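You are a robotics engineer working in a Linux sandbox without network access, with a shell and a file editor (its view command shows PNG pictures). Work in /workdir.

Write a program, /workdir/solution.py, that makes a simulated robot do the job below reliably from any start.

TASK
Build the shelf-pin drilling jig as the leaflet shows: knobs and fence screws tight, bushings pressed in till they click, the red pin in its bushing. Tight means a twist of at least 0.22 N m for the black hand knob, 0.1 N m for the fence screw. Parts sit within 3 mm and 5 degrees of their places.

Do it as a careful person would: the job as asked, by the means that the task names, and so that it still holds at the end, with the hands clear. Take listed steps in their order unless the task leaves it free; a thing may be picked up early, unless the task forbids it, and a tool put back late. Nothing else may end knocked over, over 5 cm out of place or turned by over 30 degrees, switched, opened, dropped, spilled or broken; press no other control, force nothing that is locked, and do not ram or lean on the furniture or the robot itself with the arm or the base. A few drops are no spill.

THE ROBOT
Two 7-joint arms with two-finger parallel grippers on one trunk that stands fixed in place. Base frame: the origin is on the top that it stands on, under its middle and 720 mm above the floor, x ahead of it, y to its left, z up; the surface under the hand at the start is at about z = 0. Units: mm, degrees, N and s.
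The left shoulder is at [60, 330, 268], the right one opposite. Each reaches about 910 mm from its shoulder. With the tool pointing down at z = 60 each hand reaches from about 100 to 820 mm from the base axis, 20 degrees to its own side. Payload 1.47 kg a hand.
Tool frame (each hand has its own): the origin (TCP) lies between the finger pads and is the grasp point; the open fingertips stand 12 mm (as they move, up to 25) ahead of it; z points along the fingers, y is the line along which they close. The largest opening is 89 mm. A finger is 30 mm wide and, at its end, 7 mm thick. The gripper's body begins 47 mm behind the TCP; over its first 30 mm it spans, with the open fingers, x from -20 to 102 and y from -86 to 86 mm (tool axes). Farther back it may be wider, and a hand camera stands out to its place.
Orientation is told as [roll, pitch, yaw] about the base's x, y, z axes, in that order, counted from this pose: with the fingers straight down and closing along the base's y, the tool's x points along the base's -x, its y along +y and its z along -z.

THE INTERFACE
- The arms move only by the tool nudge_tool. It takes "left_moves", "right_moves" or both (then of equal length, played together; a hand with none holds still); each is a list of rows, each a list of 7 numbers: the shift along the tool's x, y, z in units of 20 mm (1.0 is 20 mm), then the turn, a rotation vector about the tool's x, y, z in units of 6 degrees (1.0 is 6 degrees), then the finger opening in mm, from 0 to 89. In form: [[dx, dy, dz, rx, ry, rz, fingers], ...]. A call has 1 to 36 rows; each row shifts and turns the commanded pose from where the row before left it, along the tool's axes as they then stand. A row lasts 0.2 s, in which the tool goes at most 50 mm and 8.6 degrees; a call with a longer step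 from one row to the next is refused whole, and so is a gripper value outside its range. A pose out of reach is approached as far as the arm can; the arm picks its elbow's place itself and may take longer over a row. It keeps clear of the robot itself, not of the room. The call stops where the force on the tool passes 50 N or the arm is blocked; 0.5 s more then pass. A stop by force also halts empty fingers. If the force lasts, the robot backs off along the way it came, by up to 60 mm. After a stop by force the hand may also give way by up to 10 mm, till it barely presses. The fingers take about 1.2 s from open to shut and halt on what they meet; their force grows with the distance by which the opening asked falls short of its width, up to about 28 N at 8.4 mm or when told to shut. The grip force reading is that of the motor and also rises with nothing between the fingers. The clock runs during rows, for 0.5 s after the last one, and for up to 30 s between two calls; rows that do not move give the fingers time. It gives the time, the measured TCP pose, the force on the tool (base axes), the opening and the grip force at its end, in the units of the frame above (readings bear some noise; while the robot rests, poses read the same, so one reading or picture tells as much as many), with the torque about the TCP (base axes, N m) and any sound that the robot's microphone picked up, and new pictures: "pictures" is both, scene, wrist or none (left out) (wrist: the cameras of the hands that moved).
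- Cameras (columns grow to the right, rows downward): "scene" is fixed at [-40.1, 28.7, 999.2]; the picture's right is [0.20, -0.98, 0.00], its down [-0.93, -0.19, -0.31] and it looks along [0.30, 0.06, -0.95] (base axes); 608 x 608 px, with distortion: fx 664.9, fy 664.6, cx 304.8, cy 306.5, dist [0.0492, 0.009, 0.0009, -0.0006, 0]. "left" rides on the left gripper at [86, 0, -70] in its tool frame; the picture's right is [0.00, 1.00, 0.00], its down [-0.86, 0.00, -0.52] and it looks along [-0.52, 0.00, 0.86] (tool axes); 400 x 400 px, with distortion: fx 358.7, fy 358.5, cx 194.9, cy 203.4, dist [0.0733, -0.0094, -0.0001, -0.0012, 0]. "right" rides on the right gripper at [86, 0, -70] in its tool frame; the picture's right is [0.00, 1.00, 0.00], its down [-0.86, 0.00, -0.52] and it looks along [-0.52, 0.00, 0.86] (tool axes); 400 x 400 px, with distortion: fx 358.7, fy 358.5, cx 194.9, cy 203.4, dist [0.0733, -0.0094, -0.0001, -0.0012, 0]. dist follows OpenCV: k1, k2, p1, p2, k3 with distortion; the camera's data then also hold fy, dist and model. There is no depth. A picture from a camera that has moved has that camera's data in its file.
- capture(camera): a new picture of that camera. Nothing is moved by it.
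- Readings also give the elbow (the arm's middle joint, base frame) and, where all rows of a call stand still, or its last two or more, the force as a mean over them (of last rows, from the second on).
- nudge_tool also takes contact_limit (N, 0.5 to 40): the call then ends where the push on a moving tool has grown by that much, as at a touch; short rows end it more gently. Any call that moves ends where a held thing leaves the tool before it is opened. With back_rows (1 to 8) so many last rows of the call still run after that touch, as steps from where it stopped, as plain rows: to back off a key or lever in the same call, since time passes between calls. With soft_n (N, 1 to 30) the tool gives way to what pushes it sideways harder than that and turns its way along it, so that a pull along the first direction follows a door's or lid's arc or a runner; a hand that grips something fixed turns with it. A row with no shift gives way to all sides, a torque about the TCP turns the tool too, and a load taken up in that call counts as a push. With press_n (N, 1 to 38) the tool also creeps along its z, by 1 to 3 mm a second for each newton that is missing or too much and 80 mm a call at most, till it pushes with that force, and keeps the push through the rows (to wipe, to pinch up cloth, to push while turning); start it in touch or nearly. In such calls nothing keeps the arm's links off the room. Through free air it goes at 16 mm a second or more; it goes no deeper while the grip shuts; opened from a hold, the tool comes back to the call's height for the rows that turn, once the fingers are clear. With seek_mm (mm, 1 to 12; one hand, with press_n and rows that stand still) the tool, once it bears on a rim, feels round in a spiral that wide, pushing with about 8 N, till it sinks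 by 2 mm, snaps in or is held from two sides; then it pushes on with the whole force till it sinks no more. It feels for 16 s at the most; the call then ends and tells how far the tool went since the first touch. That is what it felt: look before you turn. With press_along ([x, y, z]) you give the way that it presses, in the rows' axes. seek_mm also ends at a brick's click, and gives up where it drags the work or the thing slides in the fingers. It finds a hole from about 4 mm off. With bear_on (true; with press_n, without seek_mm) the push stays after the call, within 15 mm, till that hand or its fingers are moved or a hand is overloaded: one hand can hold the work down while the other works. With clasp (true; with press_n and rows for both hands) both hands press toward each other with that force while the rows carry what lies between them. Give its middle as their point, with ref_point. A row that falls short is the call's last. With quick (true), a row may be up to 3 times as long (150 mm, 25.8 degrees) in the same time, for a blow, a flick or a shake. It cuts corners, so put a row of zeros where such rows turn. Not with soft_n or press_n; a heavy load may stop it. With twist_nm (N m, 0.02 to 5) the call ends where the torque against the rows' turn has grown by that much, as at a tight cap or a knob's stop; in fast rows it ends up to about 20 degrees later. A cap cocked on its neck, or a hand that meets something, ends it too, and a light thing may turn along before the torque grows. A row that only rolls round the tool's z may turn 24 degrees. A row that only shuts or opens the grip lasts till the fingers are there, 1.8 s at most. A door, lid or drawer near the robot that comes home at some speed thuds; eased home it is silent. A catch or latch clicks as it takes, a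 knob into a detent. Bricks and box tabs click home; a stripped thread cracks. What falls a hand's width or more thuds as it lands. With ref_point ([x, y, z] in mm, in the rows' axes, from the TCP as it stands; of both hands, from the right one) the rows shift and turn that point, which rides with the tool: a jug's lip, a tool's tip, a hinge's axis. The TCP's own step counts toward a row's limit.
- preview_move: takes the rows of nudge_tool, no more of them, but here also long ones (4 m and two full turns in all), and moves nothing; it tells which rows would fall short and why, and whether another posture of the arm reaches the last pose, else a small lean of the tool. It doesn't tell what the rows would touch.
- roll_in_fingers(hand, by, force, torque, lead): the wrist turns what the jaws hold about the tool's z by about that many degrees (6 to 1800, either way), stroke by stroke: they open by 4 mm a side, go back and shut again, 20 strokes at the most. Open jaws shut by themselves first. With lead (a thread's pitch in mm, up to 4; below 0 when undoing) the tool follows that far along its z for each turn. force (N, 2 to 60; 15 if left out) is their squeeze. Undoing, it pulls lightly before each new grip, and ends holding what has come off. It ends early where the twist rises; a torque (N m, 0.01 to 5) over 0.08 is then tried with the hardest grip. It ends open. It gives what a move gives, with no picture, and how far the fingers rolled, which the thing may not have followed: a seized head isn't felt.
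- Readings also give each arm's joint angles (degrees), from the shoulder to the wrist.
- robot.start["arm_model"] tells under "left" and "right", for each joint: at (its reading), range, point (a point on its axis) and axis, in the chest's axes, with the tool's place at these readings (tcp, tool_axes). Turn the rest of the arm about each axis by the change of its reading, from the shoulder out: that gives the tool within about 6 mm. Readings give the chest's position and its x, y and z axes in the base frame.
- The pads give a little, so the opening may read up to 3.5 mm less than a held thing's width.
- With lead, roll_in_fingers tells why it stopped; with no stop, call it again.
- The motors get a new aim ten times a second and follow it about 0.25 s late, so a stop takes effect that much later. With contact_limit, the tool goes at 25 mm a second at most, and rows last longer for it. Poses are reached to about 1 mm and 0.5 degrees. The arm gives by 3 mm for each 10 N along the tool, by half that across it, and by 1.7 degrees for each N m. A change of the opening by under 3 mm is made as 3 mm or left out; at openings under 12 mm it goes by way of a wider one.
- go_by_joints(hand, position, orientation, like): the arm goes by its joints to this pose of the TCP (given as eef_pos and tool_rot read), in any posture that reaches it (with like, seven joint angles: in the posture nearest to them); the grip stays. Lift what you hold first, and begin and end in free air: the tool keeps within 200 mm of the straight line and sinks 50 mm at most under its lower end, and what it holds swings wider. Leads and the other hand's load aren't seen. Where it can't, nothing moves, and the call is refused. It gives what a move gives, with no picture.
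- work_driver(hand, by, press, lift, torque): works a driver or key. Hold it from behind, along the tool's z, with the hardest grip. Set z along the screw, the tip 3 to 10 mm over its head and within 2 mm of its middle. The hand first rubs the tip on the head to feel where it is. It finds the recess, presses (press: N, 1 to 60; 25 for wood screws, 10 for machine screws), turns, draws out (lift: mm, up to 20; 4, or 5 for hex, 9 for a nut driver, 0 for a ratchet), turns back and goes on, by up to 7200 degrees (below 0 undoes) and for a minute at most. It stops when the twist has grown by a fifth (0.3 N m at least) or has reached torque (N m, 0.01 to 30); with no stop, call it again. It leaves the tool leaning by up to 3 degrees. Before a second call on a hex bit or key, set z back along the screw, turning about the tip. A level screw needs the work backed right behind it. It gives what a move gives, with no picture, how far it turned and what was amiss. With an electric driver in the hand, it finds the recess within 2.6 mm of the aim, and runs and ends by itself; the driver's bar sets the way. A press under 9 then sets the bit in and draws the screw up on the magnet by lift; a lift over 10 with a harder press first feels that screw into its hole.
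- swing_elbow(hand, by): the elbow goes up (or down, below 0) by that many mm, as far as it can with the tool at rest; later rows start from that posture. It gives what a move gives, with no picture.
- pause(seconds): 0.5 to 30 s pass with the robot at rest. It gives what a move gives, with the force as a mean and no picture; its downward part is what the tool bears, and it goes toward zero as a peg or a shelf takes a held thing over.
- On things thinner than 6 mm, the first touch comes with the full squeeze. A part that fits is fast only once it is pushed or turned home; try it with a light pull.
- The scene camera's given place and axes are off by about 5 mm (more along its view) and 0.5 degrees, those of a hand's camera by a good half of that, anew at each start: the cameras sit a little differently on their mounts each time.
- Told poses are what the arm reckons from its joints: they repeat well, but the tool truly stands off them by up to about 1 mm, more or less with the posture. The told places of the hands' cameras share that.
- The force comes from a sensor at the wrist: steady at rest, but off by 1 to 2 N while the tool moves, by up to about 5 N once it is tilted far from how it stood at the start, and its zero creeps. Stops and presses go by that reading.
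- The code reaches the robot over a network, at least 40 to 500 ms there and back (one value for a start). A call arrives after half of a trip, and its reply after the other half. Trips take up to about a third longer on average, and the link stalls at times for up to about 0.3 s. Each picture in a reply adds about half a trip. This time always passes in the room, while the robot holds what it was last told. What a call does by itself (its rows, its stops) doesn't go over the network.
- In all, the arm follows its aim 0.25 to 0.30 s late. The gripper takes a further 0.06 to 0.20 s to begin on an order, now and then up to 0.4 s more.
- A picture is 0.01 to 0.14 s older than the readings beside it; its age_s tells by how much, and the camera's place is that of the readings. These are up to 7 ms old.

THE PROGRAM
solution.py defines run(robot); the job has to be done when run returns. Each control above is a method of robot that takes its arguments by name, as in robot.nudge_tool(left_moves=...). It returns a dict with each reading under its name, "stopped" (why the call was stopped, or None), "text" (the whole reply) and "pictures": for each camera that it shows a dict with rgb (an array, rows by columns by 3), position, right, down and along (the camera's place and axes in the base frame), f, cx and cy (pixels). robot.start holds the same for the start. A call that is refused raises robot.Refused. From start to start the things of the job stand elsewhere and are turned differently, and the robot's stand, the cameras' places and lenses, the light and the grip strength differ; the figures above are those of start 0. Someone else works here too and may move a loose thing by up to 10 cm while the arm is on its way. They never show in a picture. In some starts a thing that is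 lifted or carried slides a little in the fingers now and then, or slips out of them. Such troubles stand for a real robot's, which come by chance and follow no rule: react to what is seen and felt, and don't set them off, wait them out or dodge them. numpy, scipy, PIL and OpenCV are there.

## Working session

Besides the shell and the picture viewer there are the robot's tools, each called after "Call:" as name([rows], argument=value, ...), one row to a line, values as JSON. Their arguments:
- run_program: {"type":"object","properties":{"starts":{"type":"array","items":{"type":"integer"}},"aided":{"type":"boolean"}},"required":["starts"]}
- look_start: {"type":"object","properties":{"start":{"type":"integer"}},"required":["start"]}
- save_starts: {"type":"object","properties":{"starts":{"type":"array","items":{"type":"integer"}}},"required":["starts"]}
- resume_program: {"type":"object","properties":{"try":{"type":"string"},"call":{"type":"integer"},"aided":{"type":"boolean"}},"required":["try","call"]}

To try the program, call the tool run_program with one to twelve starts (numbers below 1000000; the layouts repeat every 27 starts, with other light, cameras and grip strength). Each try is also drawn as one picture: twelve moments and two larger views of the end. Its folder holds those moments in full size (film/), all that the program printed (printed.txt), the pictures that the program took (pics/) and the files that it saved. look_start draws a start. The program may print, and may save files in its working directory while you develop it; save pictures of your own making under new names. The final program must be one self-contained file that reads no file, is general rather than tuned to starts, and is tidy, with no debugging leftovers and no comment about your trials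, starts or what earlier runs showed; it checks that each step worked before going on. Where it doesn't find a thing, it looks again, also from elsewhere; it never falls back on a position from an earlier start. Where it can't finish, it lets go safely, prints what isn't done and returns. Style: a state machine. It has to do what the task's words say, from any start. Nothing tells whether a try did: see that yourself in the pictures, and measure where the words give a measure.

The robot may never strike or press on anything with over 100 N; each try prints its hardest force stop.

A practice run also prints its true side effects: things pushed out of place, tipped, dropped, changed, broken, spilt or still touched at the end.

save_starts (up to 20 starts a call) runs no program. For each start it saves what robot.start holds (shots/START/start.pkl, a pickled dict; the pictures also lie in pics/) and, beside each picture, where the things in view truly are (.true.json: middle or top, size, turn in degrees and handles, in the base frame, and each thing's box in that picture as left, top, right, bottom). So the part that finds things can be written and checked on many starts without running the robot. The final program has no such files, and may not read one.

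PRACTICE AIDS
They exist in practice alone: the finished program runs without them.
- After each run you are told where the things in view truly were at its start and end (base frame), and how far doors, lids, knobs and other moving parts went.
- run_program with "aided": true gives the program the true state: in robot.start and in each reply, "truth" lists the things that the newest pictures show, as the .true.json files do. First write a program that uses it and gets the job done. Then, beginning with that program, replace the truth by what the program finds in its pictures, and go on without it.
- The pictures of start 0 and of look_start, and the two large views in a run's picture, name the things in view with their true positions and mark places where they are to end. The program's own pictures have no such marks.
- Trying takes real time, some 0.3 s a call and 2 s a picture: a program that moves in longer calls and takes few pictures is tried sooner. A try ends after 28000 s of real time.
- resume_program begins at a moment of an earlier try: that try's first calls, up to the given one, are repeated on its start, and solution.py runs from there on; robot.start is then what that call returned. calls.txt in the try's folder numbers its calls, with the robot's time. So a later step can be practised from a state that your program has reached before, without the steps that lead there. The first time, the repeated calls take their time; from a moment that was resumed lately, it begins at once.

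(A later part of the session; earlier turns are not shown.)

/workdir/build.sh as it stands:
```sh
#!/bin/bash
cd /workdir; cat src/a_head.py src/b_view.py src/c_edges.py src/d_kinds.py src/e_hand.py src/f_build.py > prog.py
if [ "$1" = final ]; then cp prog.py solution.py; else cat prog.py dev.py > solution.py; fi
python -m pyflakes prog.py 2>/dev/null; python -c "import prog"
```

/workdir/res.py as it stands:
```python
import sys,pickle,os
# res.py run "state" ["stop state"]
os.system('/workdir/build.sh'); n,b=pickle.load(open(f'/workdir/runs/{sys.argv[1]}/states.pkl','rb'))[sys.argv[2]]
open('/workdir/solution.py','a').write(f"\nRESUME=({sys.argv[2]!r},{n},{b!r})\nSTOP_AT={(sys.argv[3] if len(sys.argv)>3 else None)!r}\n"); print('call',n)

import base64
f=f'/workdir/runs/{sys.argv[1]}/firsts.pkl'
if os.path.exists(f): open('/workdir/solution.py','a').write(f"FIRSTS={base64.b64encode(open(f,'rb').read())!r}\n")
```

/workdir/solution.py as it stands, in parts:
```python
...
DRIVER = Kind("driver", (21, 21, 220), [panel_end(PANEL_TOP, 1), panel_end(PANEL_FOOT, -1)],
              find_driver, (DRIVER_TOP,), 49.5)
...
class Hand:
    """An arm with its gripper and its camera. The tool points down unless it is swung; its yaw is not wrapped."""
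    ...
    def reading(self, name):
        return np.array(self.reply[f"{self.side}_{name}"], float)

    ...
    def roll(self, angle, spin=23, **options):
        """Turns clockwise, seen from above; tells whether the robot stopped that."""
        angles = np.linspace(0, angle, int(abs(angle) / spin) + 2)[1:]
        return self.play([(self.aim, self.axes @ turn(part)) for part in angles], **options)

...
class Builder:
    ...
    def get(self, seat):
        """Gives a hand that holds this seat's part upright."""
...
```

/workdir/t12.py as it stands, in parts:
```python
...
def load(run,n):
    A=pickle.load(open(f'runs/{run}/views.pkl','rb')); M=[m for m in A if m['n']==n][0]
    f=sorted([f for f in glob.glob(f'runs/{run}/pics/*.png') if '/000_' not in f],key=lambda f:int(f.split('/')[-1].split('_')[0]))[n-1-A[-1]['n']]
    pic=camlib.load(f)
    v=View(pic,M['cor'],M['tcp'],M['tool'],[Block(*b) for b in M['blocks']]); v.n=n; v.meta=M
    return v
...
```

Call:
run_program(starts=[458,459,460,461,462,463,464,465,466,467,468,469])

```text
start 458: the program ran to its end; ended at 1682 s after 740 calls; force stops 1, the hardest at 50 N; side effects: none; picture: runs/086_start458/film.png
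truly, at the start (base frame, mm): jig base middle [270.0, 60.0, 37.0], turned -90.0 degrees; guide bar middle [380.0, 47.0, 9.0], turned -92.0 degrees; jig fence middle [429.0, 83.0, 10.0], turned -89.0 degrees; jig spacer middle [388.0, 284.0, 10.0], turned -80.0 degrees; jig spacer middle [350.0, 384.0, 10.0], turned -98.0 degrees; index pin middle [306.0, -245.0, 26.0], turned -90.0 degrees; drill bushing middle [254.0, 365.0, 21.0], turned -90.0 degrees; drill bushing middle [254.0, 315.0, 21.0], turned -90.0 degrees; drill bushing middle [254.0, 265.0, 21.0], turned -90.0 degrees; drill bushing middle [306.0, 365.0, 21.0], turned -90.0 degrees; drill bushing middle [306.0, 315.0, 21.0], turned -90.0 degrees; drill bushing middle [306.0, 265.0, 21.0], turned -90.0 degrees; black hand knob middle [373.0, 231.0, 11.0], turned -90.0 degrees; fence screw middle [306.0, -145.0, 21.0], turned -90.0 degrees; black hand knob middle [421.0, 372.0, 11.0], turned -87.0 degrees; fence screw middle [306.0, -195.0, 21.0], turned -90.0 degrees
truly, at the end (base frame, mm): jig base middle [269.0, 61.0, 37.0], turned -92.0 degrees; guide bar middle [247.0, 61.0, 47.0], turned -92.0 degrees; jig fence middle [294.0, 60.0, 24.0], turned -93.0 degrees; jig spacer middle [252.0, 186.0, 28.0], turned -81.0 degrees; fender washer middle [252.0, 186.0, 57.0], turned -70.0 degrees; fender washer middle [241.0, -64.0, 57.0], turned -73.0 degrees; index pin middle [250.0, 141.0, 59.0], turned -94.0 degrees; drill bushing middle [246.0, 45.0, 53.0], turned -92.0 degrees; drill bushing middle [247.0, 77.0, 53.0], turned -93.0 degrees; drill bushing middle [245.0, 13.0, 53.0], turned -92.0 degrees; drill bushing middle [250.0, 141.0, 53.0], turned -92.0 degrees; drill bushing middle [249.0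, 109.0, 53.0], turned -92.0 degrees; drill bushing middle [244.0, -19.0, 53.0], turned -92.0 degrees; black hand knob middle [252.0, 187.0, 69.0], turned -133.0 degrees; fence screw middle [291.0, -10.0, 21.0], turned -167.0 degrees; black hand knob middle [241.0, -63.0, 69.0], turned -133.0 degrees
The jig is built.

start 459: the program ran to its end; ended at 1480 s after 818 calls; force stops 0; side effects: none; picture: runs/086_start459/film.png
truly, at the start (base frame, mm): jig base middle [270.0, 60.0, 37.0], turned -90.0 degrees; guide bar middle [373.0, 77.0, 9.0], turned -91.0 degrees; jig fence middle [446.0, 43.0, 10.0], turned -82.0 degrees; jig spacer middle [382.0, 282.0, 10.0], turned -81.0 degrees; fender washer middle [254.0, -165.0, 29.0], turned -90.0 degrees; jig spacer middle [350.0, 346.0, 10.0], turned -115.0 degrees; fender washer middle [254.0, -225.0, 29.0], turned -77.0 degrees; index pin middle [306.0, -245.0, 26.0], turned -90.0 degrees; drill bushing middle [254.0, 365.0, 21.0], turned -90.0 degrees; drill bushing middle [254.0, 315.0, 21.0], turned -90.0 degrees; drill bushing middle [254.0, 265.0, 21.0], turned -90.0 degrees; drill bushing middle [306.0, 365.0, 21.0], turned -90.0 degrees; drill bushing middle [306.0, 315.0, 21.0], turned -90.0 degrees; drill bushing middle [306.0, 265.0, 21.0], turned -90.0 degrees; black hand knob middle [444.0, 220.0, 11.0], turned -88.0 degrees; fence screw middle [306.0, -145.0, 21.0], turned -90.0 degrees
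truly, at the end (base frame, mm): jig base middle [269.0, 69.0, 37.0], turned -93.0 degrees; guide bar middle [247.0, 70.0, 47.0], turned -93.0 degrees; jig fence middle [295.0, 68.0, 24.0], turned -93.0 degrees; jig spacer middle [254.0, 195.0, 28.0], turned -84.0 degrees; fender washer middle [254.0, 195.0, 57.0], turned -110.0 degrees; jig spacer middle [241.0, -55.0, 28.0], turned -28.0 degrees; fender washer middle [241.0, -55.0, 57.0], turned -48.0 degrees; index pin middle [252.0, 149.0, 59.0], turned -94.0 degrees; drill bushing middle [248.0, 86.0, 53.0], turned -93.0 degrees; drill bushing middle [245.0, 22.0, 53.0], turned -93.0 degrees; drill bushing middle [243.0, -10.0, 53.0], turned -93.0 degrees; drill bushing middle [252.0, 149.0, 53.0], turned -95.0 degrees; drill bushing middle [250.0, 117.0, 53.0], turned -93.0 degrees; drill bushing middle [247.0, 54.0, 53.0], turned -93.0 degrees; black hand knob middle [254.0, 195.0, 69.0], turned -128.0 degrees; fence screw middle [298.0, 138.0, 21.0], turned -167.0 degrees
fit guide bar 1: the guide bar does not go in
The jig is built.

start 460: the program ran to its end; ended at 1381 s after 741 calls; force stops 0; side effects: none; picture: runs/086_start460/film.png
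truly, at the start (base frame, mm): jig base middle [270.0, 60.0, 37.0], turned -90.0 degrees; guide bar middle [371.0, 44.0, 9.0], turned -94.0 degrees; jig fence middle [439.0, 34.0, 10.0], turned -94.0 degrees; jig spacer middle [364.0, 243.0, 10.0], turned -59.0 degrees; fender washer middle [247.0, -185.0, 19.0], turned -96.0 degrees; jig spacer middle [380.0, 333.0, 10.0], turned -109.0 degrees; fender washer middle [254.0, -225.0, 29.0], turned -90.0 degrees; index pin middle [306.0, -245.0, 26.0], turned -90.0 degrees; drill bushing middle [254.0, 365.0, 21.0], turned -90.0 degrees; drill bushing middle [254.0, 315.0, 21.0], turned -90.0 degrees; drill bushing middle [254.0, 265.0, 21.0], turned -90.0 degrees; drill bushing middle [306.0, 365.0, 21.0], turned -90.0 degrees; drill bushing middle [306.0, 315.0, 21.0], turned -90.0 degrees; drill bushing middle [306.0, 265.0, 21.0], turned -90.0 degrees; black hand knob middle [460.0, 236.0, 11.0], turned -73.0 degrees; fence screw middle [306.0, -145.0, 21.0], turned -90.0 degrees
truly, at the end (base frame, mm): jig base middle [271.0, 57.0, 37.0], turned -92.0 degrees; guide bar middle [249.0, 58.0, 47.0], turned -92.0 degrees; jig fence middle [296.0, 56.0, 24.0], turned -92.0 degrees; index pin middle [251.0, 138.0, 59.0], turned -92.0 degrees; drill bushing middle [251.0, 106.0, 53.0], turned -92.0 degrees; drill bushing middle [249.0, 42.0, 53.0], turned -91.0 degrees; drill bushing middle [247.0, -22.0, 53.0], turned -92.0 degrees; drill bushing middle [250.0, 74.0, 53.0], turned -93.0 degrees; drill bushing middle [251.0, 138.0, 53.0], turned -91.0 degrees; drill bushing middle [248.0, 10.0, 53.0], turned -92.0 degrees; black hand knob middle [244.0, -67.0, 69.0], turned -118.0 degrees; fence screw middle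 [299.0, 126.0, 21.0], turned -168.0 degrees; black hand knob middle [253.0, 183.0, 69.0], turned -77.0 degrees; fence screw middle [294.0, -14.0, 21.0], turned -167.0 degrees; pressure bar middle [283.0, 520.0, 15.0], turned -90.0 degrees; maple strip middle [280.0, 570.0, 16.0], turned -91.0 degrees
The jig is built.

start 461: the program ran to its end; ended at 1833 s after 811 calls; force stops 0; side effects: none; picture: runs/086_start461/film.png
truly, at the start (base frame, mm): jig base middle [270.0, 60.0, 37.0], turned -90.0 degrees; guide bar middle [371.0, 55.0, 9.0], turned -89.0 degrees; jig fence middle [445.0, 31.0, 10.0], turned -96.0 degrees; jig spacer middle [373.0, 258.0, 10.0], turned -86.0 degrees; fender washer middle [257.0, -184.0, 19.0], turned -92.0 degrees; jig spacer middle [503.0, 317.0, 10.0], turned -93.0 degrees; fender washer middle [254.0, -225.0, 29.0], turned -90.0 degrees; index pin middle [306.0, -245.0, 26.0], turned -90.0 degrees; drill bushing middle [254.0, 365.0, 21.0], turned -90.0 degrees; drill bushing middle [254.0, 315.0, 21.0], turned -90.0 degrees; drill bushing middle [254.0, 265.0, 21.0], turned -90.0 degrees; drill bushing middle [306.0, 365.0, 21.0], turned -90.0 degrees; drill bushing middle [306.0, 315.0, 21.0], turned -90.0 degrees; drill bushing middle [306.0, 265.0, 21.0], turned -90.0 degrees; black hand knob middle [451.0, 220.0, 11.0], turned -89.0 degrees; fence screw middle [306.0, -145.0, 21.0], turned -90.0 degrees
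truly, at the end (base frame, mm): jig base middle [272.0, 64.0, 37.0], turned -94.0 degrees; guide bar middle [250.0, 65.0, 47.0], turned -94.0 degrees; jig fence middle [297.0, 63.0, 24.0], turned -94.0 degrees; index pin middle [256.0, 145.0, 59.0], turned -94.0 degrees; drill bushing middle [254.0, 113.0, 53.0], turned -94.0 degrees; drill bushing middle [256.0, 145.0, 53.0], turned -94.0 degrees; drill bushing middle [245.0, -14.0, 53.0], turned -93.0 degrees; drill bushing middle [247.0, 17.0, 53.0], turned -92.0 degrees; drill bushing middle [249.0, 49.0, 53.0], turned -93.0 degrees; drill bushing middle [251.0, 81.0, 53.0], turned -93.0 degrees; black hand knob middle [258.0, 191.0, 69.0], turned -135.0 degrees; fence screw middle [302.0, 133.0, 21.0], turned -169.0 degrees; black hand knob middle [241.0, -59.0, 69.0], turned -111.0 degrees; fence screw middle [292.0, -7.0, 21.0], turned -169.0 degrees; pressure bar middle [283.0, 520.0, 15.0], turned -90.0 degrees; chest side middle [114.0, -661.0, 70.0], turned -90.0 degrees
fit guide bar 1: the guide bar does not go in
The jig is built.

start 462: the program ran to its end; ended at 1659 s after 860 calls; force stops 0; side effects: none; picture: runs/086_start462/film.png
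truly, at the start (base frame, mm): jig base middle [270.0, 60.0, 37.0], turned -90.0 degrees; guide bar middle [374.0, 69.0, 9.0], turned -91.0 degrees; jig fence middle [440.0, 74.0, 10.0], turned -89.0 degrees; jig spacer middle [424.0, 213.0, 10.0], turned -83.0 degrees; fender washer middle [269.0, -166.0, 25.0], turned -85.0 degrees; jig spacer middle [354.0, 388.0, 10.0], turned -85.0 degrees; fender washer middle [269.0, -220.0, 24.0], turned -87.0 degrees; index pin middle [306.0, -245.0, 26.0], turned -90.0 degrees; drill bushing middle [254.0, 365.0, 21.0], turned -90.0 degrees; drill bushing middle [254.0, 315.0, 21.0], turned -90.0 degrees; drill bushing middle [254.0, 265.0, 21.0], turned -90.0 degrees; drill bushing middle [306.0, 365.0, 21.0], turned -90.0 degrees; drill bushing middle [306.0, 315.0, 21.0], turned -90.0 degrees; drill bushing middle [306.0, 265.0, 21.0], turned -90.0 degrees; black hand knob middle [405.0, 279.0, 11.0], turned -81.0 degrees; fence screw middle [306.0, -145.0, 21.0], turned -90.0 degrees
truly, at the end (base frame, mm): jig base middle [265.0, 69.0, 37.0], turned -93.0 degrees; guide bar middle [243.0, 69.0, 47.0], turned -93.0 degrees; jig fence middle [290.0, 67.0, 24.0], turned -93.0 degrees; index pin middle [248.0, 149.0, 59.0], turned -94.0 degrees; drill bushing middle [243.0, 53.0, 53.0], turned -94.0 degrees; drill bushing middle [241.0, 21.0, 53.0], turned -93.0 degrees; drill bushing middle [239.0, -11.0, 53.0], turned -93.0 degrees; drill bushing middle [244.0, 85.0, 53.0], turned -93.0 degrees; drill bushing middle [248.0, 149.0, 53.0], turned -93.0 degrees; drill bushing middle [246.0, 117.0, 53.0], turned -93.0 degrees; black hand knob middle [236.0, -55.0, 69.0], turned -120.0 degrees; fence screw middle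 [286.0, -3.0, 21.0], turned -168.0 degrees; black hand knob middle [250.0, 195.0, 69.0], turned -76.0 degrees; fence screw middle [294.0, 137.0, 21.0], turned -169.0 degrees; pressure bar middle [283.0, 520.0, 15.0], turned -90.0 degrees; maple strip middle [280.0, 570.0, 16.0], turned -91.0 degrees
The jig is built.

start 463: the program ran to its end; ended at 1503 s after 859 calls; force stops 0; side effects: none; picture: runs/086_start463/film.png
truly, at the start (base frame, mm): jig base middle [220.0, 10.0, 37.0], turned -90.0 degrees; guide bar middle [332.0, -21.0, 9.0], turned -95.0 degrees; jig fence middle [397.0, 8.0, 10.0], turned -86.0 degrees; jig spacer middle [308.0, 206.0, 10.0], turned -101.0 degrees; fender washer middle [204.0, -215.0, 29.0], turned -90.0 degrees; jig spacer middle [309.0, 282.0, 10.0], turned -89.0 degrees; fender washer middle [204.0, -274.0, 29.0], turned -89.0 degrees; index pin middle [256.0, -295.0, 26.0], turned -90.0 degrees; drill bushing middle [204.0, 315.0, 21.0], turned -90.0 degrees; drill bushing middle [204.0, 265.0, 21.0], turned -90.0 degrees; drill bushing middle [204.0, 215.0, 21.0], turned -90.0 degrees; drill bushing middle [256.0, 315.0, 21.0], turned -90.0 degrees; drill bushing middle [256.0, 265.0, 21.0], turned -90.0 degrees; drill bushing middle [256.0, 215.0, 21.0], turned -90.0 degrees; black hand knob middle [406.0, 203.0, 11.0], turned -104.0 degrees; fence screw middle [256.0, -195.0, 21.0], turned -90.0 degrees
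truly, at the end (base frame, mm): jig base middle [220.0, 14.0, 37.0], turned -93.0 degrees; guide bar middle [198.0, 15.0, 47.0], turned -93.0 degrees; jig fence middle [245.0, 13.0, 24.0], turned -93.0 degrees; index pin middle [202.0, 94.0, 58.0], turned -95.0 degrees; drill bushing middle [199.0, 31.0, 52.0], turned -92.0 degrees; drill bushing middle [195.0, -65.0, 52.0], turned -70.0 degrees; drill bushing middle [201.0, 63.0, 52.0], turned -93.0 degrees; drill bushing middle [198.0, -1.0, 52.0], turned -93.0 degrees; drill bushing middle [196.0, -33.0, 52.0], turned -93.0 degrees; drill bushing middle [202.0, 94.0, 52.0], turned -95.0 degrees; black hand knob middle [204.0, 141.0, 69.0], turned 174.0 degrees; fence screw middle [242.0, -57.0, 21.0], turned -167.0 degrees; black hand knob middle [192.0, -110.0, 69.0], turned -85.0 degrees; fence screw middle [249.0, 83.0, 21.0], turned -165.0 degrees; padauk strip middle [236.0, 568.0, 16.0], turned -91.0 degrees; maple strip middle [230.0, 520.0, 16.0], turned -91.0 degrees
fit guide bar 1: the guide bar has slipped from the fingers
fit guide bar 1: the fingers had no room for the guide bar
fit washer 2: the washer does not go in
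The jig is built.

start 464: the program ran to its end; ended at 1415 s after 756 calls; force stops 1, the hardest at 50 N; side effects: none; picture: runs/086_start464/film.png
truly, at the start (base frame, mm): jig base middle [270.0, 60.0, 37.0], turned -90.0 degrees; guide bar middle [380.0, 44.0, 9.0], turned -95.0 degrees; jig fence middle [443.0, 30.0, 10.0], turned -90.0 degrees; jig spacer middle [365.0, 285.0, 10.0], turned -86.0 degrees; fender washer middle [268.0, -183.0, 19.0], turned -83.0 degrees; jig spacer middle [372.0, 380.0, 10.0], turned -69.0 degrees; fender washer middle [254.0, -225.0, 29.0], turned -90.0 degrees; index pin middle [306.0, -245.0, 26.0], turned -90.0 degrees; drill bushing middle [254.0, 365.0, 21.0], turned -90.0 degrees; drill bushing middle [254.0, 315.0, 21.0], turned -90.0 degrees; drill bushing middle [254.0, 265.0, 21.0], turned -90.0 degrees; drill bushing middle [306.0, 365.0, 21.0], turned -90.0 degrees; drill bushing middle [306.0, 315.0, 21.0], turned -90.0 degrees; drill bushing middle [306.0, 265.0, 21.0], turned -90.0 degrees; black hand knob middle [428.0, 290.0, 11.0], turned -97.0 degrees; fence screw middle [306.0, -145.0, 21.0], turned -90.0 degrees
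truly, at the end (base frame, mm): jig base middle [268.0, 66.0, 37.0], turned -92.0 degrees; guide bar middle [246.0, 66.0, 47.0], turned -91.0 degrees; jig fence middle [293.0, 65.0, 24.0], turned -92.0 degrees; index pin middle [249.0, 146.0, 59.0], turned -93.0 degrees; drill bushing middle [248.0, 146.0, 53.0], turned -92.0 degrees; drill bushing middle [248.0, 114.0, 53.0], turned -93.0 degrees; drill bushing middle [247.0, 82.0, 53.0], turned -92.0 degrees; drill bushing middle [246.0, 50.0, 53.0], turned -92.0 degrees; drill bushing middle [245.0, 18.0, 53.0], turned -91.0 degrees; drill bushing middle [244.0, -14.0, 53.0], turned -91.0 degrees; black hand knob middle [250.0, 192.0, 69.0], turned -138.0 degrees; fence screw middle [295.0, 135.0, 21.0], turned 175.0 degrees; black hand knob middle [242.0, -58.0, 69.0], turned -118.0 degrees; fence screw middle [291.0, -5.0, 21.0], turned -165.0 degrees; pressure bar middle [283.0, 520.0, 15.0], turned -90.0 degrees; maple strip middle [280.0, 570.0, 16.0], turned -91.0 degrees
The jig is built.

start 465: the program ran to its end; ended at 1687 s after 758 calls; force stops 0; side effects: none; picture: runs/086_start465/film.png
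truly, at the start (base frame, mm): jig base middle [270.0, 60.0, 37.0], turned -90.0 degrees; guide bar middle [381.0, 76.0, 9.0], turned -96.0 degrees; jig fence middle [456.0, 13.0, 10.0], turned -92.0 degrees; jig spacer middle [451.0, 160.0, 10.0], turned -73.0 degrees; fender washer middle [254.0, -165.0, 29.0], turned -90.0 degrees; jig spacer middle [366.0, 383.0, 10.0], turned -69.0 degrees; fender washer middle [251.0, -244.0, 19.0], turned -89.0 degrees; index pin middle [306.0, -245.0, 26.0], turned -90.0 degrees; drill bushing middle [254.0, 365.0, 21.0], turned -90.0 degrees; drill bushing middle [254.0, 315.0, 21.0], turned -90.0 degrees; drill bushing middle [254.0, 265.0, 21.0], turned -90.0 degrees; drill bushing middle [306.0, 365.0, 21.0], turned -90.0 degrees; drill bushing middle [306.0, 315.0, 21.0], turned -90.0 degrees; drill bushing middle [306.0, 265.0, 21.0], turned -90.0 degrees; black hand knob middle [414.0, 274.0, 11.0], turned -90.0 degrees; fence screw middle [306.0, -145.0, 21.0], turned -90.0 degrees
truly, at the end (base frame, mm): jig base middle [265.0, 51.0, 37.0], turned -89.0 degrees; guide bar middle [243.0, 51.0, 47.0], turned -89.0 degrees; jig fence middle [290.0, 52.0, 24.0], turned -89.0 degrees; index pin middle [241.0, 131.0, 59.0], turned -91.0 degrees; drill bushing middle [244.0, 3.0, 53.0], turned -89.0 degrees; drill bushing middle [245.0, -29.0, 53.0], turned -88.0 degrees; drill bushing middle [241.0, 131.0, 53.0], turned -89.0 degrees; drill bushing middle [242.0, 67.0, 53.0], turned -88.0 degrees; drill bushing middle [243.0, 35.0, 53.0], turned -88.0 degrees; drill bushing middle [242.0, 99.0, 53.0], turned -88.0 degrees; black hand knob middle [240.0, 176.0, 69.0], turned -122.0 degrees; fence screw middle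 [292.0, -18.0, 21.0], turned -164.0 degrees; black hand knob middle [246.0, -74.0, 69.0], turned -118.0 degrees; fence screw middle [289.0, 122.0, 21.0], turned -162.0 degrees; pressure bar middle [283.0, 520.0, 15.0], turned -90.0 degrees; maple strip middle [280.0, 570.0, 16.0], turned -91.0 degrees
The jig is built.

start 466: the program ran to its end; ended at 1776 s after 938 calls; force stops 0; side effects: none; picture: runs/086_start466/film.png
truly, at the start (base frame, mm): jig base middle [270.0, 60.0, 37.0], turned -90.0 degrees; guide bar middle [374.0, 84.0, 9.0], turned -91.0 degrees; jig fence middle [436.0, 5.0, 10.0], turned -81.0 degrees; jig spacer middle [461.0, 176.0, 10.0], turned -96.0 degrees; fender washer middle [254.0, -165.0, 29.0], turned -90.0 degrees; jig spacer middle [371.0, 365.0, 10.0], turned -106.0 degrees; fender washer middle [250.0, -205.0, 19.0], turned -90.0 degrees; index pin middle [306.0, -245.0, 26.0], turned -90.0 degrees; drill bushing middle [254.0, 365.0, 21.0], turned -90.0 degrees; drill bushing middle [254.0, 315.0, 21.0], turned -90.0 degrees; drill bushing middle [254.0, 265.0, 21.0], turned -90.0 degrees; drill bushing middle [306.0, 365.0, 21.0], turned -90.0 degrees; drill bushing middle [306.0, 315.0, 21.0], turned -90.0 degrees; drill bushing middle [306.0, 265.0, 21.0], turned -90.0 degrees; black hand knob middle [375.0, 290.0, 11.0], turned -122.0 degrees; fence screw middle [306.0, -145.0, 21.0], turned -90.0 degrees
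truly, at the end (base frame, mm): jig base middle [272.0, 67.0, 37.0], turned -94.0 degrees; guide bar middle [251.0, 68.0, 47.0], turned -94.0 degrees; jig fence middle [297.0, 65.0, 24.0], turned -94.0 degrees; index pin middle [256.0, 147.0, 59.0], turned -93.0 degrees; drill bushing middle [245.0, -12.0, 53.0], turned -94.0 degrees; drill bushing middle [249.0, 52.0, 53.0], turned -94.0 degrees; drill bushing middle [256.0, 147.0, 53.0], turned -94.0 degrees; drill bushing middle [252.0, 84.0, 53.0], turned -83.0 degrees; drill bushing middle [247.0, 20.0, 53.0], turned -95.0 degrees; drill bushing middle [254.0, 115.0, 53.0], turned -94.0 degrees; black hand knob middle [259.0, 193.0, 69.0], turned -172.0 degrees; fence screw middle [302.0, 135.0, 21.0], turned -169.0 degrees; black hand knob middle [241.0, -56.0, 69.0], turned -137.0 degrees; fence screw middle [292.0, -5.0, 21.0], turned -169.0 degrees; pressure bar middle [283.0, 520.0, 15.0], turned -90.0 degrees; maple strip middle [280.0, 570.0, 16.0], turned -91.0 degrees
start knob 2: the fingers missed the knob
fit fence 1: the fence has slipped from the fingers
The jig is built.

start 467: the program ran to its end; ended at 1873 s after 913 calls; force stops 0; side effects: none; picture: runs/086_start467/film.png
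truly, at the start (base frame, mm): jig base middle [270.0, 60.0, 37.0], turned -90.0 degrees; guide bar middle [385.0, 32.0, 9.0], turned -90.0 degrees; jig fence middle [440.0, 55.0, 10.0], turned -91.0 degrees; jig spacer middle [424.0, 216.0, 10.0], turned -109.0 degrees; fender washer middle [250.0, -181.0, 24.0], turned -101.0 degrees; jig spacer middle [368.0, 292.0, 10.0], turned -116.0 degrees; fender washer middle [254.0, -225.0, 29.0], turned -90.0 degrees; index pin middle [306.0, -245.0, 26.0], turned -90.0 degrees; drill bushing middle [254.0, 365.0, 21.0], turned -90.0 degrees; drill bushing middle [254.0, 315.0, 21.0], turned -90.0 degrees; drill bushing middle [254.0, 265.0, 21.0], turned -90.0 degrees; drill bushing middle [306.0, 365.0, 21.0], turned -90.0 degrees; drill bushing middle [306.0, 315.0, 21.0], turned -90.0 degrees; drill bushing middle [306.0, 265.0, 21.0], turned -90.0 degrees; black hand knob middle [368.0, 221.0, 11.0], turned -91.0 degrees; fence screw middle [306.0, -145.0, 21.0], turned -90.0 degrees
truly, at the end (base frame, mm): jig base middle [275.0, 67.0, 37.0], turned -89.0 degrees; guide bar middle [253.0, 66.0, 47.0], turned -89.0 degrees; jig fence middle [300.0, 68.0, 24.0], turned -89.0 degrees; index pin middle [251.0, 146.0, 59.0], turned -89.0 degrees; drill bushing middle [255.0, -14.0, 53.0], turned -89.0 degrees; drill bushing middle [253.0, 82.0, 53.0], turned -89.0 degrees; drill bushing middle [254.0, 18.0, 53.0], turned -109.0 degrees; drill bushing middle [252.0, 114.0, 53.0], turned -89.0 degrees; drill bushing middle [253.0, 50.0, 53.0], turned -76.0 degrees; drill bushing middle [251.0, 146.0, 53.0], turned -88.0 degrees; black hand knob middle [251.0, 192.0, 69.0], turned -120.0 degrees; fence screw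 middle [301.0, -3.0, 21.0], turned -163.0 degrees; black hand knob middle [255.0, -58.0, 69.0], turned -103.0 degrees; fence screw middle [299.0, 137.0, 21.0], turned -164.0 degrees; pressure bar middle [283.0, 520.0, 15.0], turned -90.0 degrees; maple strip middle [280.0, 570.0, 16.0], turned -91.0 degrees
start knob 1: the knob does not go in
start knob 2: the knob does not go in
The jig is built.

start 468: the program ran to its end; ended at 1856 s after 914 calls; force stops 0; side effects: none; picture: runs/086_start468/film.png
truly, at the start (base frame, mm): jig base middle [270.0, 60.0, 37.0], turned -90.0 degrees; guide bar middle [383.0, 44.0, 9.0], turned -95.0 degrees; jig fence middle [446.0, 93.0, 10.0], turned -91.0 degrees; jig spacer middle [365.0, 237.0, 10.0], turned -91.0 degrees; fender washer middle [252.0, -150.0, 24.0], turned -92.0 degrees; jig spacer middle [383.0, 370.0, 10.0], turned -89.0 degrees; fender washer middle [260.0, -240.0, 24.0], turned -85.0 degrees; index pin middle [306.0, -245.0, 26.0], turned -90.0 degrees; drill bushing middle [254.0, 315.0, 21.0], turned -90.0 degrees; drill bushing middle [254.0, 265.0, 21.0], turned -90.0 degrees; drill bushing middle [306.0, 365.0, 21.0], turned -90.0 degrees; drill bushing middle [306.0, 315.0, 21.0], turned -90.0 degrees; drill bushing middle [306.0, 265.0, 21.0], turned -90.0 degrees; black hand knob middle [354.0, 319.0, 11.0], turned -87.0 degrees; black hand knob middle [420.0, 288.0, 11.0], turned -81.0 degrees; jig leaflet middle [575.0, 129.0, 133.0], turned -91.0 degrees
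truly, at the end (base frame, mm): jig base middle [274.0, 54.0, 37.0], turned -93.0 degrees; guide bar middle [252.0, 56.0, 47.0], turned -93.0 degrees; jig fence middle [299.0, 53.0, 24.0], turned -93.0 degrees; index pin middle [256.0, 136.0, 59.0], turned -92.0 degrees; drill bushing middle [256.0, 136.0, 53.0], turned -71.0 degrees; drill bushing middle [255.0, 104.0, 53.0], turned -72.0 degrees; drill bushing middle [252.0, 40.0, 53.0], turned -90.0 degrees; drill bushing middle [248.0, -24.0, 53.0], turned -116.0 degrees; drill bushing middle [250.0, 8.0, 53.0], turned -89.0 degrees; drill bushing middle [253.0, 72.0, 53.0], turned -94.0 degrees; black hand knob middle [245.0, -70.0, 69.0], turned -43.0 degrees; fence screw middle [303.0, 123.0, 21.0], turned -169.0 degrees; black hand knob middle [258.0, 180.0, 69.0], turned -124.0 degrees; fence screw middle [296.0, -17.0, 21.0], turned -169.0 degrees; pressure bar middle [283.0, 520.0, 15.0], turned -90.0 degrees; maple strip middle [280.0, 570.0, 16.0], turned -91.0 degrees
fit spacer 1: the spacer has slipped from the fingers
The jig is built.

start 469: the program ran to its end; ended at 1416 s after 777 calls; force stops 0; side effects: none; picture: runs/086_start469/film.png
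truly, at the start (base frame, mm): jig base middle [270.0, 60.0, 37.0], turned -90.0 degrees; guide bar middle [365.0, 46.0, 9.0], turned -90.0 degrees; jig fence middle [426.0, 55.0, 10.0], turned -87.0 degrees; jig spacer middle [373.0, 293.0, 10.0], turned -114.0 degrees; fender washer middle [254.0, -165.0, 29.0], turned -90.0 degrees; jig spacer middle [348.0, 356.0, 10.0], turned -70.0 degrees; fender washer middle [252.0, -208.0, 24.0], turned -99.0 degrees; index pin middle [306.0, -245.0, 26.0], turned -90.0 degrees; drill bushing middle [254.0, 365.0, 21.0], turned -90.0 degrees; drill bushing middle [254.0, 315.0, 21.0], turned -90.0 degrees; drill bushing middle [254.0, 265.0, 21.0], turned -90.0 degrees; drill bushing middle [306.0, 365.0, 21.0], turned -90.0 degrees; drill bushing middle [306.0, 315.0, 21.0], turned -90.0 degrees; drill bushing middle [306.0, 265.0, 21.0], turned -90.0 degrees; black hand knob middle [430.0, 193.0, 11.0], turned -115.0 degrees; fence screw middle [306.0, -145.0, 21.0], turned -90.0 degrees
truly, at the end (base frame, mm): jig base middle [274.0, 61.0, 37.0], turned -93.0 degrees; guide bar middle [253.0, 61.0, 47.0], turned -93.0 degrees; jig fence middle [299.0, 60.0, 24.0], turned -93.0 degrees; index pin middle [257.0, 141.0, 59.0], turned -93.0 degrees; drill bushing middle [252.0, 45.0, 53.0], turned -90.0 degrees; drill bushing middle [248.0, -18.0, 53.0], turned -93.0 degrees; drill bushing middle [257.0, 141.0, 53.0], turned -93.0 degrees; drill bushing middle [250.0, 14.0, 53.0], turned -93.0 degrees; drill bushing middle [253.0, 77.0, 53.0], turned -93.0 degrees; drill bushing middle [255.0, 109.0, 53.0], turned -94.0 degrees; black hand knob middle [259.0, 187.0, 69.0], turned -150.0 degrees; fence screw middle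 [295.0, -10.0, 21.0], turned -168.0 degrees; black hand knob middle [245.0, -62.0, 69.0], turned -145.0 degrees; fence screw middle [303.0, 129.0, 21.0], turned -169.0 degrees; pressure bar middle [283.0, 520.0, 15.0], turned -90.0 degrees; maple strip middle [280.0, 570.0, 16.0], turned -91.0 degrees
The jig is built.
```

```bash
cd /workdir; ls runs/086_start467; sed -n 1,6p runs/086_start467/calls.txt | cut -c1-260; grep -h -A3 "drive_screw.call\|states.drive_screw\|drive_screw" runs/085_start446/trace.txt | grep -v "^--" | cut -c1-420 | sed -n 1,30p
```

```text
calls.txt
film
film.png
pics
printed.txt
solution.py
1 4.5 s nudge_tool
2 8.5 s nudge_tool
3 10.5 s go_by_joints
4 14.0 s nudge_tool
5 14.4 s capture
6 20.1 s nudge_tool
#741 1487 r drive_screw.settle [299.6 126.8 251.1] [0.2 0.1 -90.2] F[0.2 0.1 -2.4] Tz0.00 w 42.1 J[39 25 -4]  
#742 1488 r drive_screw.settle [300.6 127.0 252.2] [0.2 0.1 -90.2] F[0.1 0.1 -2.8] Tz0.00 w 42.1 J[39 25 -4]  
#743 1489 r drive_screw.settle [299.5 126.7 251.8] [-0.3 -0.1 -89.7] F[0.2 0.0 -2.5] Tz-0.01 w 42.1 J[39 25 -4]  
#744 1490 r drive_screw.settle [299.3 126.5 250.6] [0.2 0.1 -90.2] F[0.2 -0.2 -2.7] Tz0.00 w 42.1 J[39 25 -4]  
#745 1495 r drive_screw.slide [299.4 126.7 236.3] [0.1 0.0 -90.2] F[0.3 -0.1 -1.6] Tz-0.02 w 42.1 J[39 25 -4]  STOP stopped in row 18 (right hand): the force on the tool changed by as much as was asked; the commanded pose now lies on the row's line, as far along as 
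#746 1496 r drive_screw.slide [299.7 126.4 243.1] [0.2 0.0 -90.2] F[0.1 -0.1 -2.7] Tz-0.01 w 42.1 J[39 25 -4]  
#747 1520 r run.drive_screw [298.2 125.8 230.3] [0.5 0.3 -88.8] F[0.7 0.2 -4.9] Tz0.09 w 42.1 J[39 25 -4] click STOP the twist has grown
      X {'turned': 0.0}
time_s: 1520.1
left_eef_pos: [301.1, 540.3, 320.4]
#748 1522 r drive_screw.slide [298.3 125.8 250.8] [0.5 0.3 -88.9] F[0.5 0.2 -2.5] Tz-0.01 w 42.1 J[39 25 -4]  
== drive screw 2 call 748 t 1522.0
#749 1524 r travel.move [299.6 -11.8 299.8] [0.0 0.0 -90.1] F[0.5 0.2 -2.9] Tz0.00 w 42.1 J[33 18 5]  
   look 114
#752 1528 r drive_screw.settle [299.6 -14.3 252.1] [0.0 0.0 -90.5] F[0.3 0.2 -2.9] Tz-0.01 w 42.1 J[33 18 5]  
#753 1529 r drive_screw.settle [299.6 -14.4 252.1] [0.0 0.0 -90.6] F[0.5 0.0 -3.0] Tz-0.01 w 42.1 J[33 18 5]  
#754 1530 r drive_screw.settle [300.2 -15.2 250.7] [0.0 0.0 -90.6] F[0.3 0.0 -2.6] Tz-0.02 w 42.1 J[33 18 5]  
#755 1531 r drive_screw.settle [299.8 -13.9 252.1] [0.0 0.0 -90.6] F[0.1 0.1 -2.6] Tz0.00 w 42.1 J[33 18 5]  
#756 1535 r drive_screw.slide [299.9 -14.2 237.2] [-0.1 0.3 -90.6] F[-0.1 1.0 -1.5] Tz-0.01 w 42.1 J[33 18 6]  STOP stopped in row 18 (right hand): the force on the tool changed by as much as was asked; the commanded pose now lies on the row's line, as far along as 
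#757 1536 r drive_screw.slide [300.0 -14.6 243.4] [0.0 0.0 -90.6] F[0.6 -0.1 -2.7] Tz-0.02 w 42.1 J[33 18 5]  
#758 1562 r run.drive_screw [298.5 -13.2 230.4] [0.4 -0.1 -89.0] F[0.6 0.2 -4.7] Tz0.09 w 42.1 J[33 19 5] click STOP the twist has grown
      X {'turned': 0.0}
time_s: 1561.5
left_eef_pos: [301.1, 540.3, 320.4]
#759 1563 r drive_screw.slide [298.5 -13.0 251.0] [0.3 -0.1 -89.2] F[0.4 0.0 -2.4] Tz0.00 w 42.1 J[33 18 5]  
== put the driver back call 759 t 1563.4
#760 1566 r travel.move [404.3 -202.3 299.7] [0.0 0.1 -90.2] F[0.5 0.1 -2.5] Tz-0.01 w 42.1 J[22 -2 -1]  
   look 115
```

View /workdir/runs/086_start463/film.png

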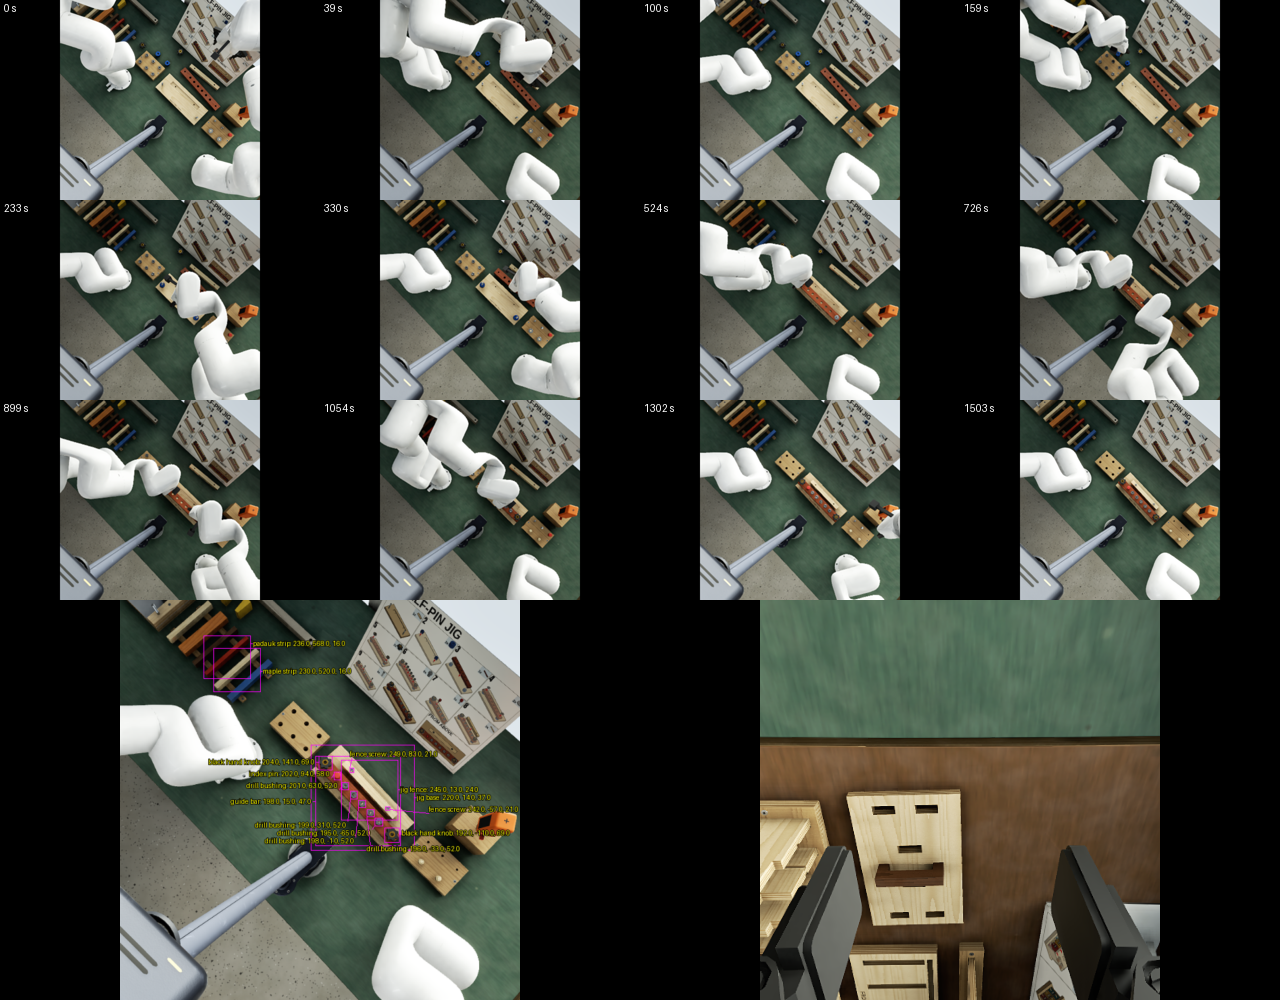

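```bash
cd /workdir; grep -A14 "#747 " runs/085_start446/trace.txt | cut -c1-700; for r in runs/085_*; do grep "run.drive_screw" $r/trace.txt | grep -o "Tz[-0-9.]*" | tr '\n' ' '; done; echo; for r in runs/085_*; do grep "screw_down.roll" $r/trace.txt | grep -o "Tz[-0-9.]*" | sed 's/Tz//' | sort -n | tail -1 | tr '\n' ' '; done
```

```text
#747 1520 r run.drive_screw [298.2 125.8 230.3] [0.5 0.3 -88.8] F[0.7 0.2 -4.9] Tz0.09 w 42.1 J[39 25 -4] click STOP the twist has grown
      X {'turned': 0.0}
time_s: 1520.1
left_eef_pos: [301.1, 540.3, 320.4]
left_tool_rot: [0.1, 0.1, -90.0]
left_contact_force: [-0.4, -1.3, -0.4]
left_wrist_torque: [0.23, -0.04, 0.01]
left_gripper_width: 29.1
left_finger_f ... chest axes: [[1.0, 0.0, -0.0001], [0.0, 1.0, 0.0], [0.0001, 0.0, 1.0]]
heard: click
turned: 0.0
stopped: the twist has grown
#748 1522 r drive_screw.slide [298.3 125.8 250.8] [0.5 0.3 -88.9] F[0.5 0.2 -2.5] Tz-0.01 w 42.1 J[39 25 -4]  
== drive screw 2 call 748 t 1522.0
#749 1524 r travel.move [299.6 -11.8 299.8] [0.0 0.0 -90.1] F[0.5 0.2 -2.9] Tz0.00 w 42.1 J[33 18 5]  
Tz0.09 Tz0.09 Tz0.14 Tz0.15 Tz0.10 Tz0.09 Tz0.11 Tz0.10 Tz0.09 Tz0.07 Tz0.09 Tz0.09 Tz0.12 Tz0.12 Tz0.06 Tz0.14 Tz0.13 Tz0.13 Tz0.08 Tz0.07 Tz0.09 Tz0.09 Tz0.08 Tz0.11 
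0.37 0.39 0.43 0.35 0.35 0.35 0.39 0.36 0.43 0.35 0.34 0.36 
```

```bash
cd /workdir; grep -l "work_driver" *.py runs/0[0-2]*/solution.py 2>/dev/null | head -30; for f in $(grep -l "work_driver" runs/0[01]*/solution.py | head -8); do d=$(dirname $f); echo == $d; grep -h "work_driver" $f | cut -c1-200; grep -i -h "twist has\|turned\|clutch" $d/printed.txt $d/trace.txt 2>/dev/null | cut -c1-260 | head -8; done
```

```text
dev.py
e4.py
final_072.py
final_086.py
prog.py
solution.py
runs/020_start0/solution.py
runs/022_start31/solution.py
runs/022_start40/solution.py
runs/023_start40/solution.py
runs/024_start1/solution.py
runs/024_start14/solution.py
runs/025_start1/solution.py
runs/025_start14/solution.py
runs/026_start31/solution.py
runs/027_start31/solution.py
runs/027_start40/solution.py
runs/028_start31/solution.py
runs/028_start40/solution.py
runs/029_start31/solution.py
```

```bash
cd /workdir; cat e4.py | head -60; ls runs | head -30; cat runs/020_start0/printed.txt | cut -c1-300 | tail -40
```

```text
from ed import sub
sub('c_edges.py',[(('def strokes(','def edge_offsets('),'''def panel_end(depth, way):
    """The upper (way 1) or the lower (way -1) end of the black panel on the driver's side."""
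    points = [(x, 21, -depth) for x in range(-10, 11, 2)] + [(x, 21, -depth - way * z) for x in (-13, 13) for z in range(3, 16, 3)]
    normals = [(0, way, 0)] * 11 + [(1, 0, 0)] * 5 + [(-1, 0, 0)] * 5
    return Outline(np.array(points, float), np.array(normals, float), BRIGHT, 0)


''')])
sub('d_kinds.py',[(('CROSS = strokes','\n\nclass Thing'),'''DRIVER = Kind("driver", (21, 21, 220), [panel_end(PANEL_TOP, 1), panel_end(PANEL_FOOT, -1)], find_driver, (DRIVER_TOP,), 49.5)
STAND_OUTLINES = [rectangle((35, 52), BRIGHT)]
'''),
('''def find(kind, views, centre, half, pegs=(), least=0.5):
    """The things of this kind that the views show round this place, best first."""
    guesses = [Thing(kind, *guess) for top in kind.tops for guess in kind.search(views, centre, half, top)]
    things = [guess.measured(views, reach) for guess in guesses for reach in (2, 5)]
''','''def find(kind, views, centre, half, pegs=(), least=0.5, hints=()):
    """The things of this kind that the views show round this place, best first."""
    guesses = [Thing(kind, *guess) for top in kind.tops for guess in kind.search(views, centre, half, top)]
    things = [guess.measured(views, reach) for guess in (*guesses, *hints) for reach in (2, 5)]
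''')])
sub('a_head.py',[('STAND_TOP, DRIVER_TOP, PANEL_DEPTHS = 70, 226, (29, 93)','STAND_TOP, DRIVER_TOP, PANEL_TOP, PANEL_FOOT = 70, 226, 29.4, 93.7')])
sub('b_view.py',[('''    cross = ramp(chart.ring("light", 9, 15) - chart.ring("light", 0, 4.5), 0.0, 0.15)
''','''    contrast = chart.ring("light", 9, 15) - chart.ring("light", 0, 4.5)
    cross = 0.9 * ramp(contrast, 0.0, 0.15) + 0.1 * ramp(contrast, 0.15, 1)
''')])
sub('e_hand.py',[
(('''    @property
    def is_awry''','    def reaches('),'''    @property
    def joints(self):
        return self.reading("joint angles")

'''),
('wrist = self.reading("joint angles")[6] *','wrist = self.joints[6] *'),
(('    def follow(self','    def move(self'),'''    def follow(self, path, **options):
        """Plays a path till the arm gets to its end or the robot stops it; tells whether it did that."""
        end, axes = path[-1]
        for _ in range(3):
            if self.play(path, **options):
                return True
            gap, path = np.linalg.norm(self.tcp - end), path[-1:]
            if gap < 6:
                return False
            if gap > 40 or np.degrees(Rotation.from_matrix(axes.T @ self.axes).magnitude()) > 8:
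                break
        raise OutOfReach(f"the {self.side} hand did not get to its place")

'''),
(('    def settle(self','    def glide('),'''    def settle(self, place, yaw):
        """Goes a short way, and corrects till the hand and the foot of its load are measured to be there."""
        place, foot = np.array(place, float), (0, 0, -max(60, self.load.kind.size[2] if self.load else 0))
        self.move((place, yaw), step=15)
        for _ in range(4):
            shift, error = place - self.tcp, Rotation.from_matrix(turn(yaw) @ DOWN @ self.tool.T).as_rotvec()
            worst = max(np.linalg.norm(shift * (1, 1, 0.5)), np.linalg.norm((shift + np.cross(error, foot))[:2]))
            if worst < 0.5 and np.degrees(np.linalg.norm(error)) < 0.5:
                break
            self.play([(self.aim + 0.6 * shift, Rotation.from_rotvec(0.6 * error).as_matrix() @ self.axes)])

'''),
002_start1
004_start0
005_start0
006_start0
007_start0
008_start0
009_start0
010_start0
011_start0
012_start0
013_start0
014_start0
015_start0
016_start0
017_start0
018_start0
019_start0
020_start0
021_start14
021_start21
021_start3
021_start4
021_start5
021_start9
022_start31
022_start40
023_start40
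024_start1
024_start14
025_start1
 567.4 r go: [403.6, -201.1, 299.7] [0.1, 0.1, -90.1] F [0.0, 0.0, -0.2] T [0.02, 0.01, -0.03] w 69.1 0.1 j7 -65.6  
 572.1 r go: [404.1, -201.1, 199.8] [0.1, 0.1, -90.0] F [0.2, -0.1, -0.1] T [0.02, 0.03, -0.03] w 69.1 0.2 j7 -66.2  
 574.0 r grip: [404.0, -201.1, 199.8] [0.1, 0.1, -90.0] F [0.1, -0.1, 0.0] T [0.02, 0.01, -0.02] w 42.1 27.5 j7 -66.2  
 575.8 r go: [404.0, -201.5, 225.1] [0.3, 0.2, -90.0] F [0.1, -0.1, -3.3] T [0.02, 0.0, -0.03] w 42.1 27.7 j7 -66.1  
 579.0 r go: [403.4, -201.1, 289.9] [0.3, 0.2, -90.0] F [0.1, -0.1, -3.4] T [0.02, 0.02, -0.03] w 42.1 27.3 j7 -65.3  
[('jig base', [270.0, 61.0, 37.0], 0, [0.0, 74.0]), ('fence screw', [298.0, 129.0, 27.0], 0, [10.0, 44.0])]
 582.0 r go: [294.7, 20.0, 289.8] [0.2, 0.2, -90.0] F [0.2, -0.2, -3.2] T [0.04, 0.03, -0.03] w 42.1 27.5 j7 -35.7  
 589.4 r touch: [294.8, 19.7, 227.8] [0.2, 0.1, -90.0] F [0.2, 0.0, -2.2] T [-0.01, 0.03, -0.03] w 42.1 27.3 j7 -35.5 stopped in row 33 (right hand): the force on the tool changed by as much as was asked; the commanded pose now  
[('jig base', [270.0, 61.0, 37.0], 0, [0.0, 74.0]), ('fence screw', [298.0, 129.0, 27.0], 0, [10.0, 44.0])]
 590.4 r go: [293.2, 19.8, 251.7] [0.1, 0.1, -90.0] F [0.5, -0.5, -3.3] T [0.08, 0.06, -0.04] w 42.1 27.8 j7 -35.5  
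 591.9 r go: [291.9, -8.6, 252.4] [0.2, 0.1, -90.0] F [0.1, -0.1, -3.3] T [0.02, 0.01, -0.02] w 42.1 27.8 j7 -38.1  
 592.9 r go: [291.7, -8.9, 242.4] [0.2, 0.2, -90.0] F [0.2, 0.0, -3.2] T [0.01, 0.02, -0.02] w 42.1 27.5 j7 -38.1  
 619.1 r work_driver: [288.9, -11.2, 228.8] [0.8, 0.5, -88.7] F [0.6, 0.1, -5.6] T [0.06, 0.0, 0.08] w 42.1 27.2 j7 -39.3 the twist has grown {'heard': 'click', 'turned': 0.0}
time_s: 619.1
left_eef_pos: [281.2, 329.9, 299.7]
left_tool_rot: [-0.2, -0.1, -90.0]
left_contact_force: [0.5, -0.3, 0.1]
left_wrist_torque: [0.05, 0.08, -0.01]
left_gripper_width: 0.0
left_finger_force: 22.8
left_joint angles: [-7.2, -52.6, 4.5, 145.5, 3.6, 87.2, 85.3]
left_elbow: [-139.1, 301.0, 488.0]
right_eef_pos: [288.9, -11.2, 228.8]
right_tool_rot: [0.8, 0.5, -88.7]
right_contact_force: [0.6, 0.1, -5.6]
right_wrist_torque: [0.06, 0.0, 0.08]
right_gripper_width: 42.1
right_finger_force: 27.2
right_joint angles: [43.5, -15.6, 10.2, 132.9, 2.8, 61.6, -39.3]
right_elbow: [33.1, -343.0, 563.9]
chest position: [-0.1, -0.0, 268.1]
chest axes: [[1.0, 0.0, -0.0001], [0.0, 1.0, 0.0], [0.0001, 0.0, 1.0]]
heard: click
turned: 0.0
stopped: the twist has grown
[('jig base', [272.0, 61.0, 37.0], 0, [0.0, 74.0]), ('fence screw', [301.0, 129.0, 27.0], 0, [10.0, 44.0])]
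 620.4 r go: [289.1, -11.6, 254.0] [-0.1, 0.0, -90.2] F [0.9, -0.6, -2.9] T [0.09, 0.1, -0.04] w 42.1 27.4 j7 -38.2  
```

```bash
cd /workdir; python res.py 085_start446 "drive screw 1" "put the driver back"; cat >> solution.py <<'E'

# experiment: measure the twist that the screw holds after the clutch has clicked
_slide0=Hand.slide
_ST={'n':0}
def _probe(h,height,step,limit=None):
    if h.reply.get('turned') is not None and h.load and h.load.kind is DRIVER:
        _ST['n']+=1; sign=1 if _ST['n']==1 else -1
        def scr():
            T=h.robot.capture(camera='scene').get('truth',[])+h.robot.capture(camera='right').get('truth',[])
            return sorted({(round(t['centre'][1]),t.get('yaw'),t['centre'][2]) for t in T if t['name']=='fence screw'})
        print('after driver',h.twist,h.reading('contact_force'),h.reading('tool_rot'),scr())
        _slide0(h,h.aim[2]-3,1)
        for i in range(14):
            h.roll(3*sign,3); print(i,'Tz',h.twist,'Fz',h.reading('contact_force')[2],'yaw',h.reading('tool_rot')[2],h.reply.get('heard'),scr() if i%2 else '')
            if abs(h.twist)>0.3: break
    return _slide0(h,height,step,limit)
Hand.slide=_probe
E
```

```text
call 737
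```

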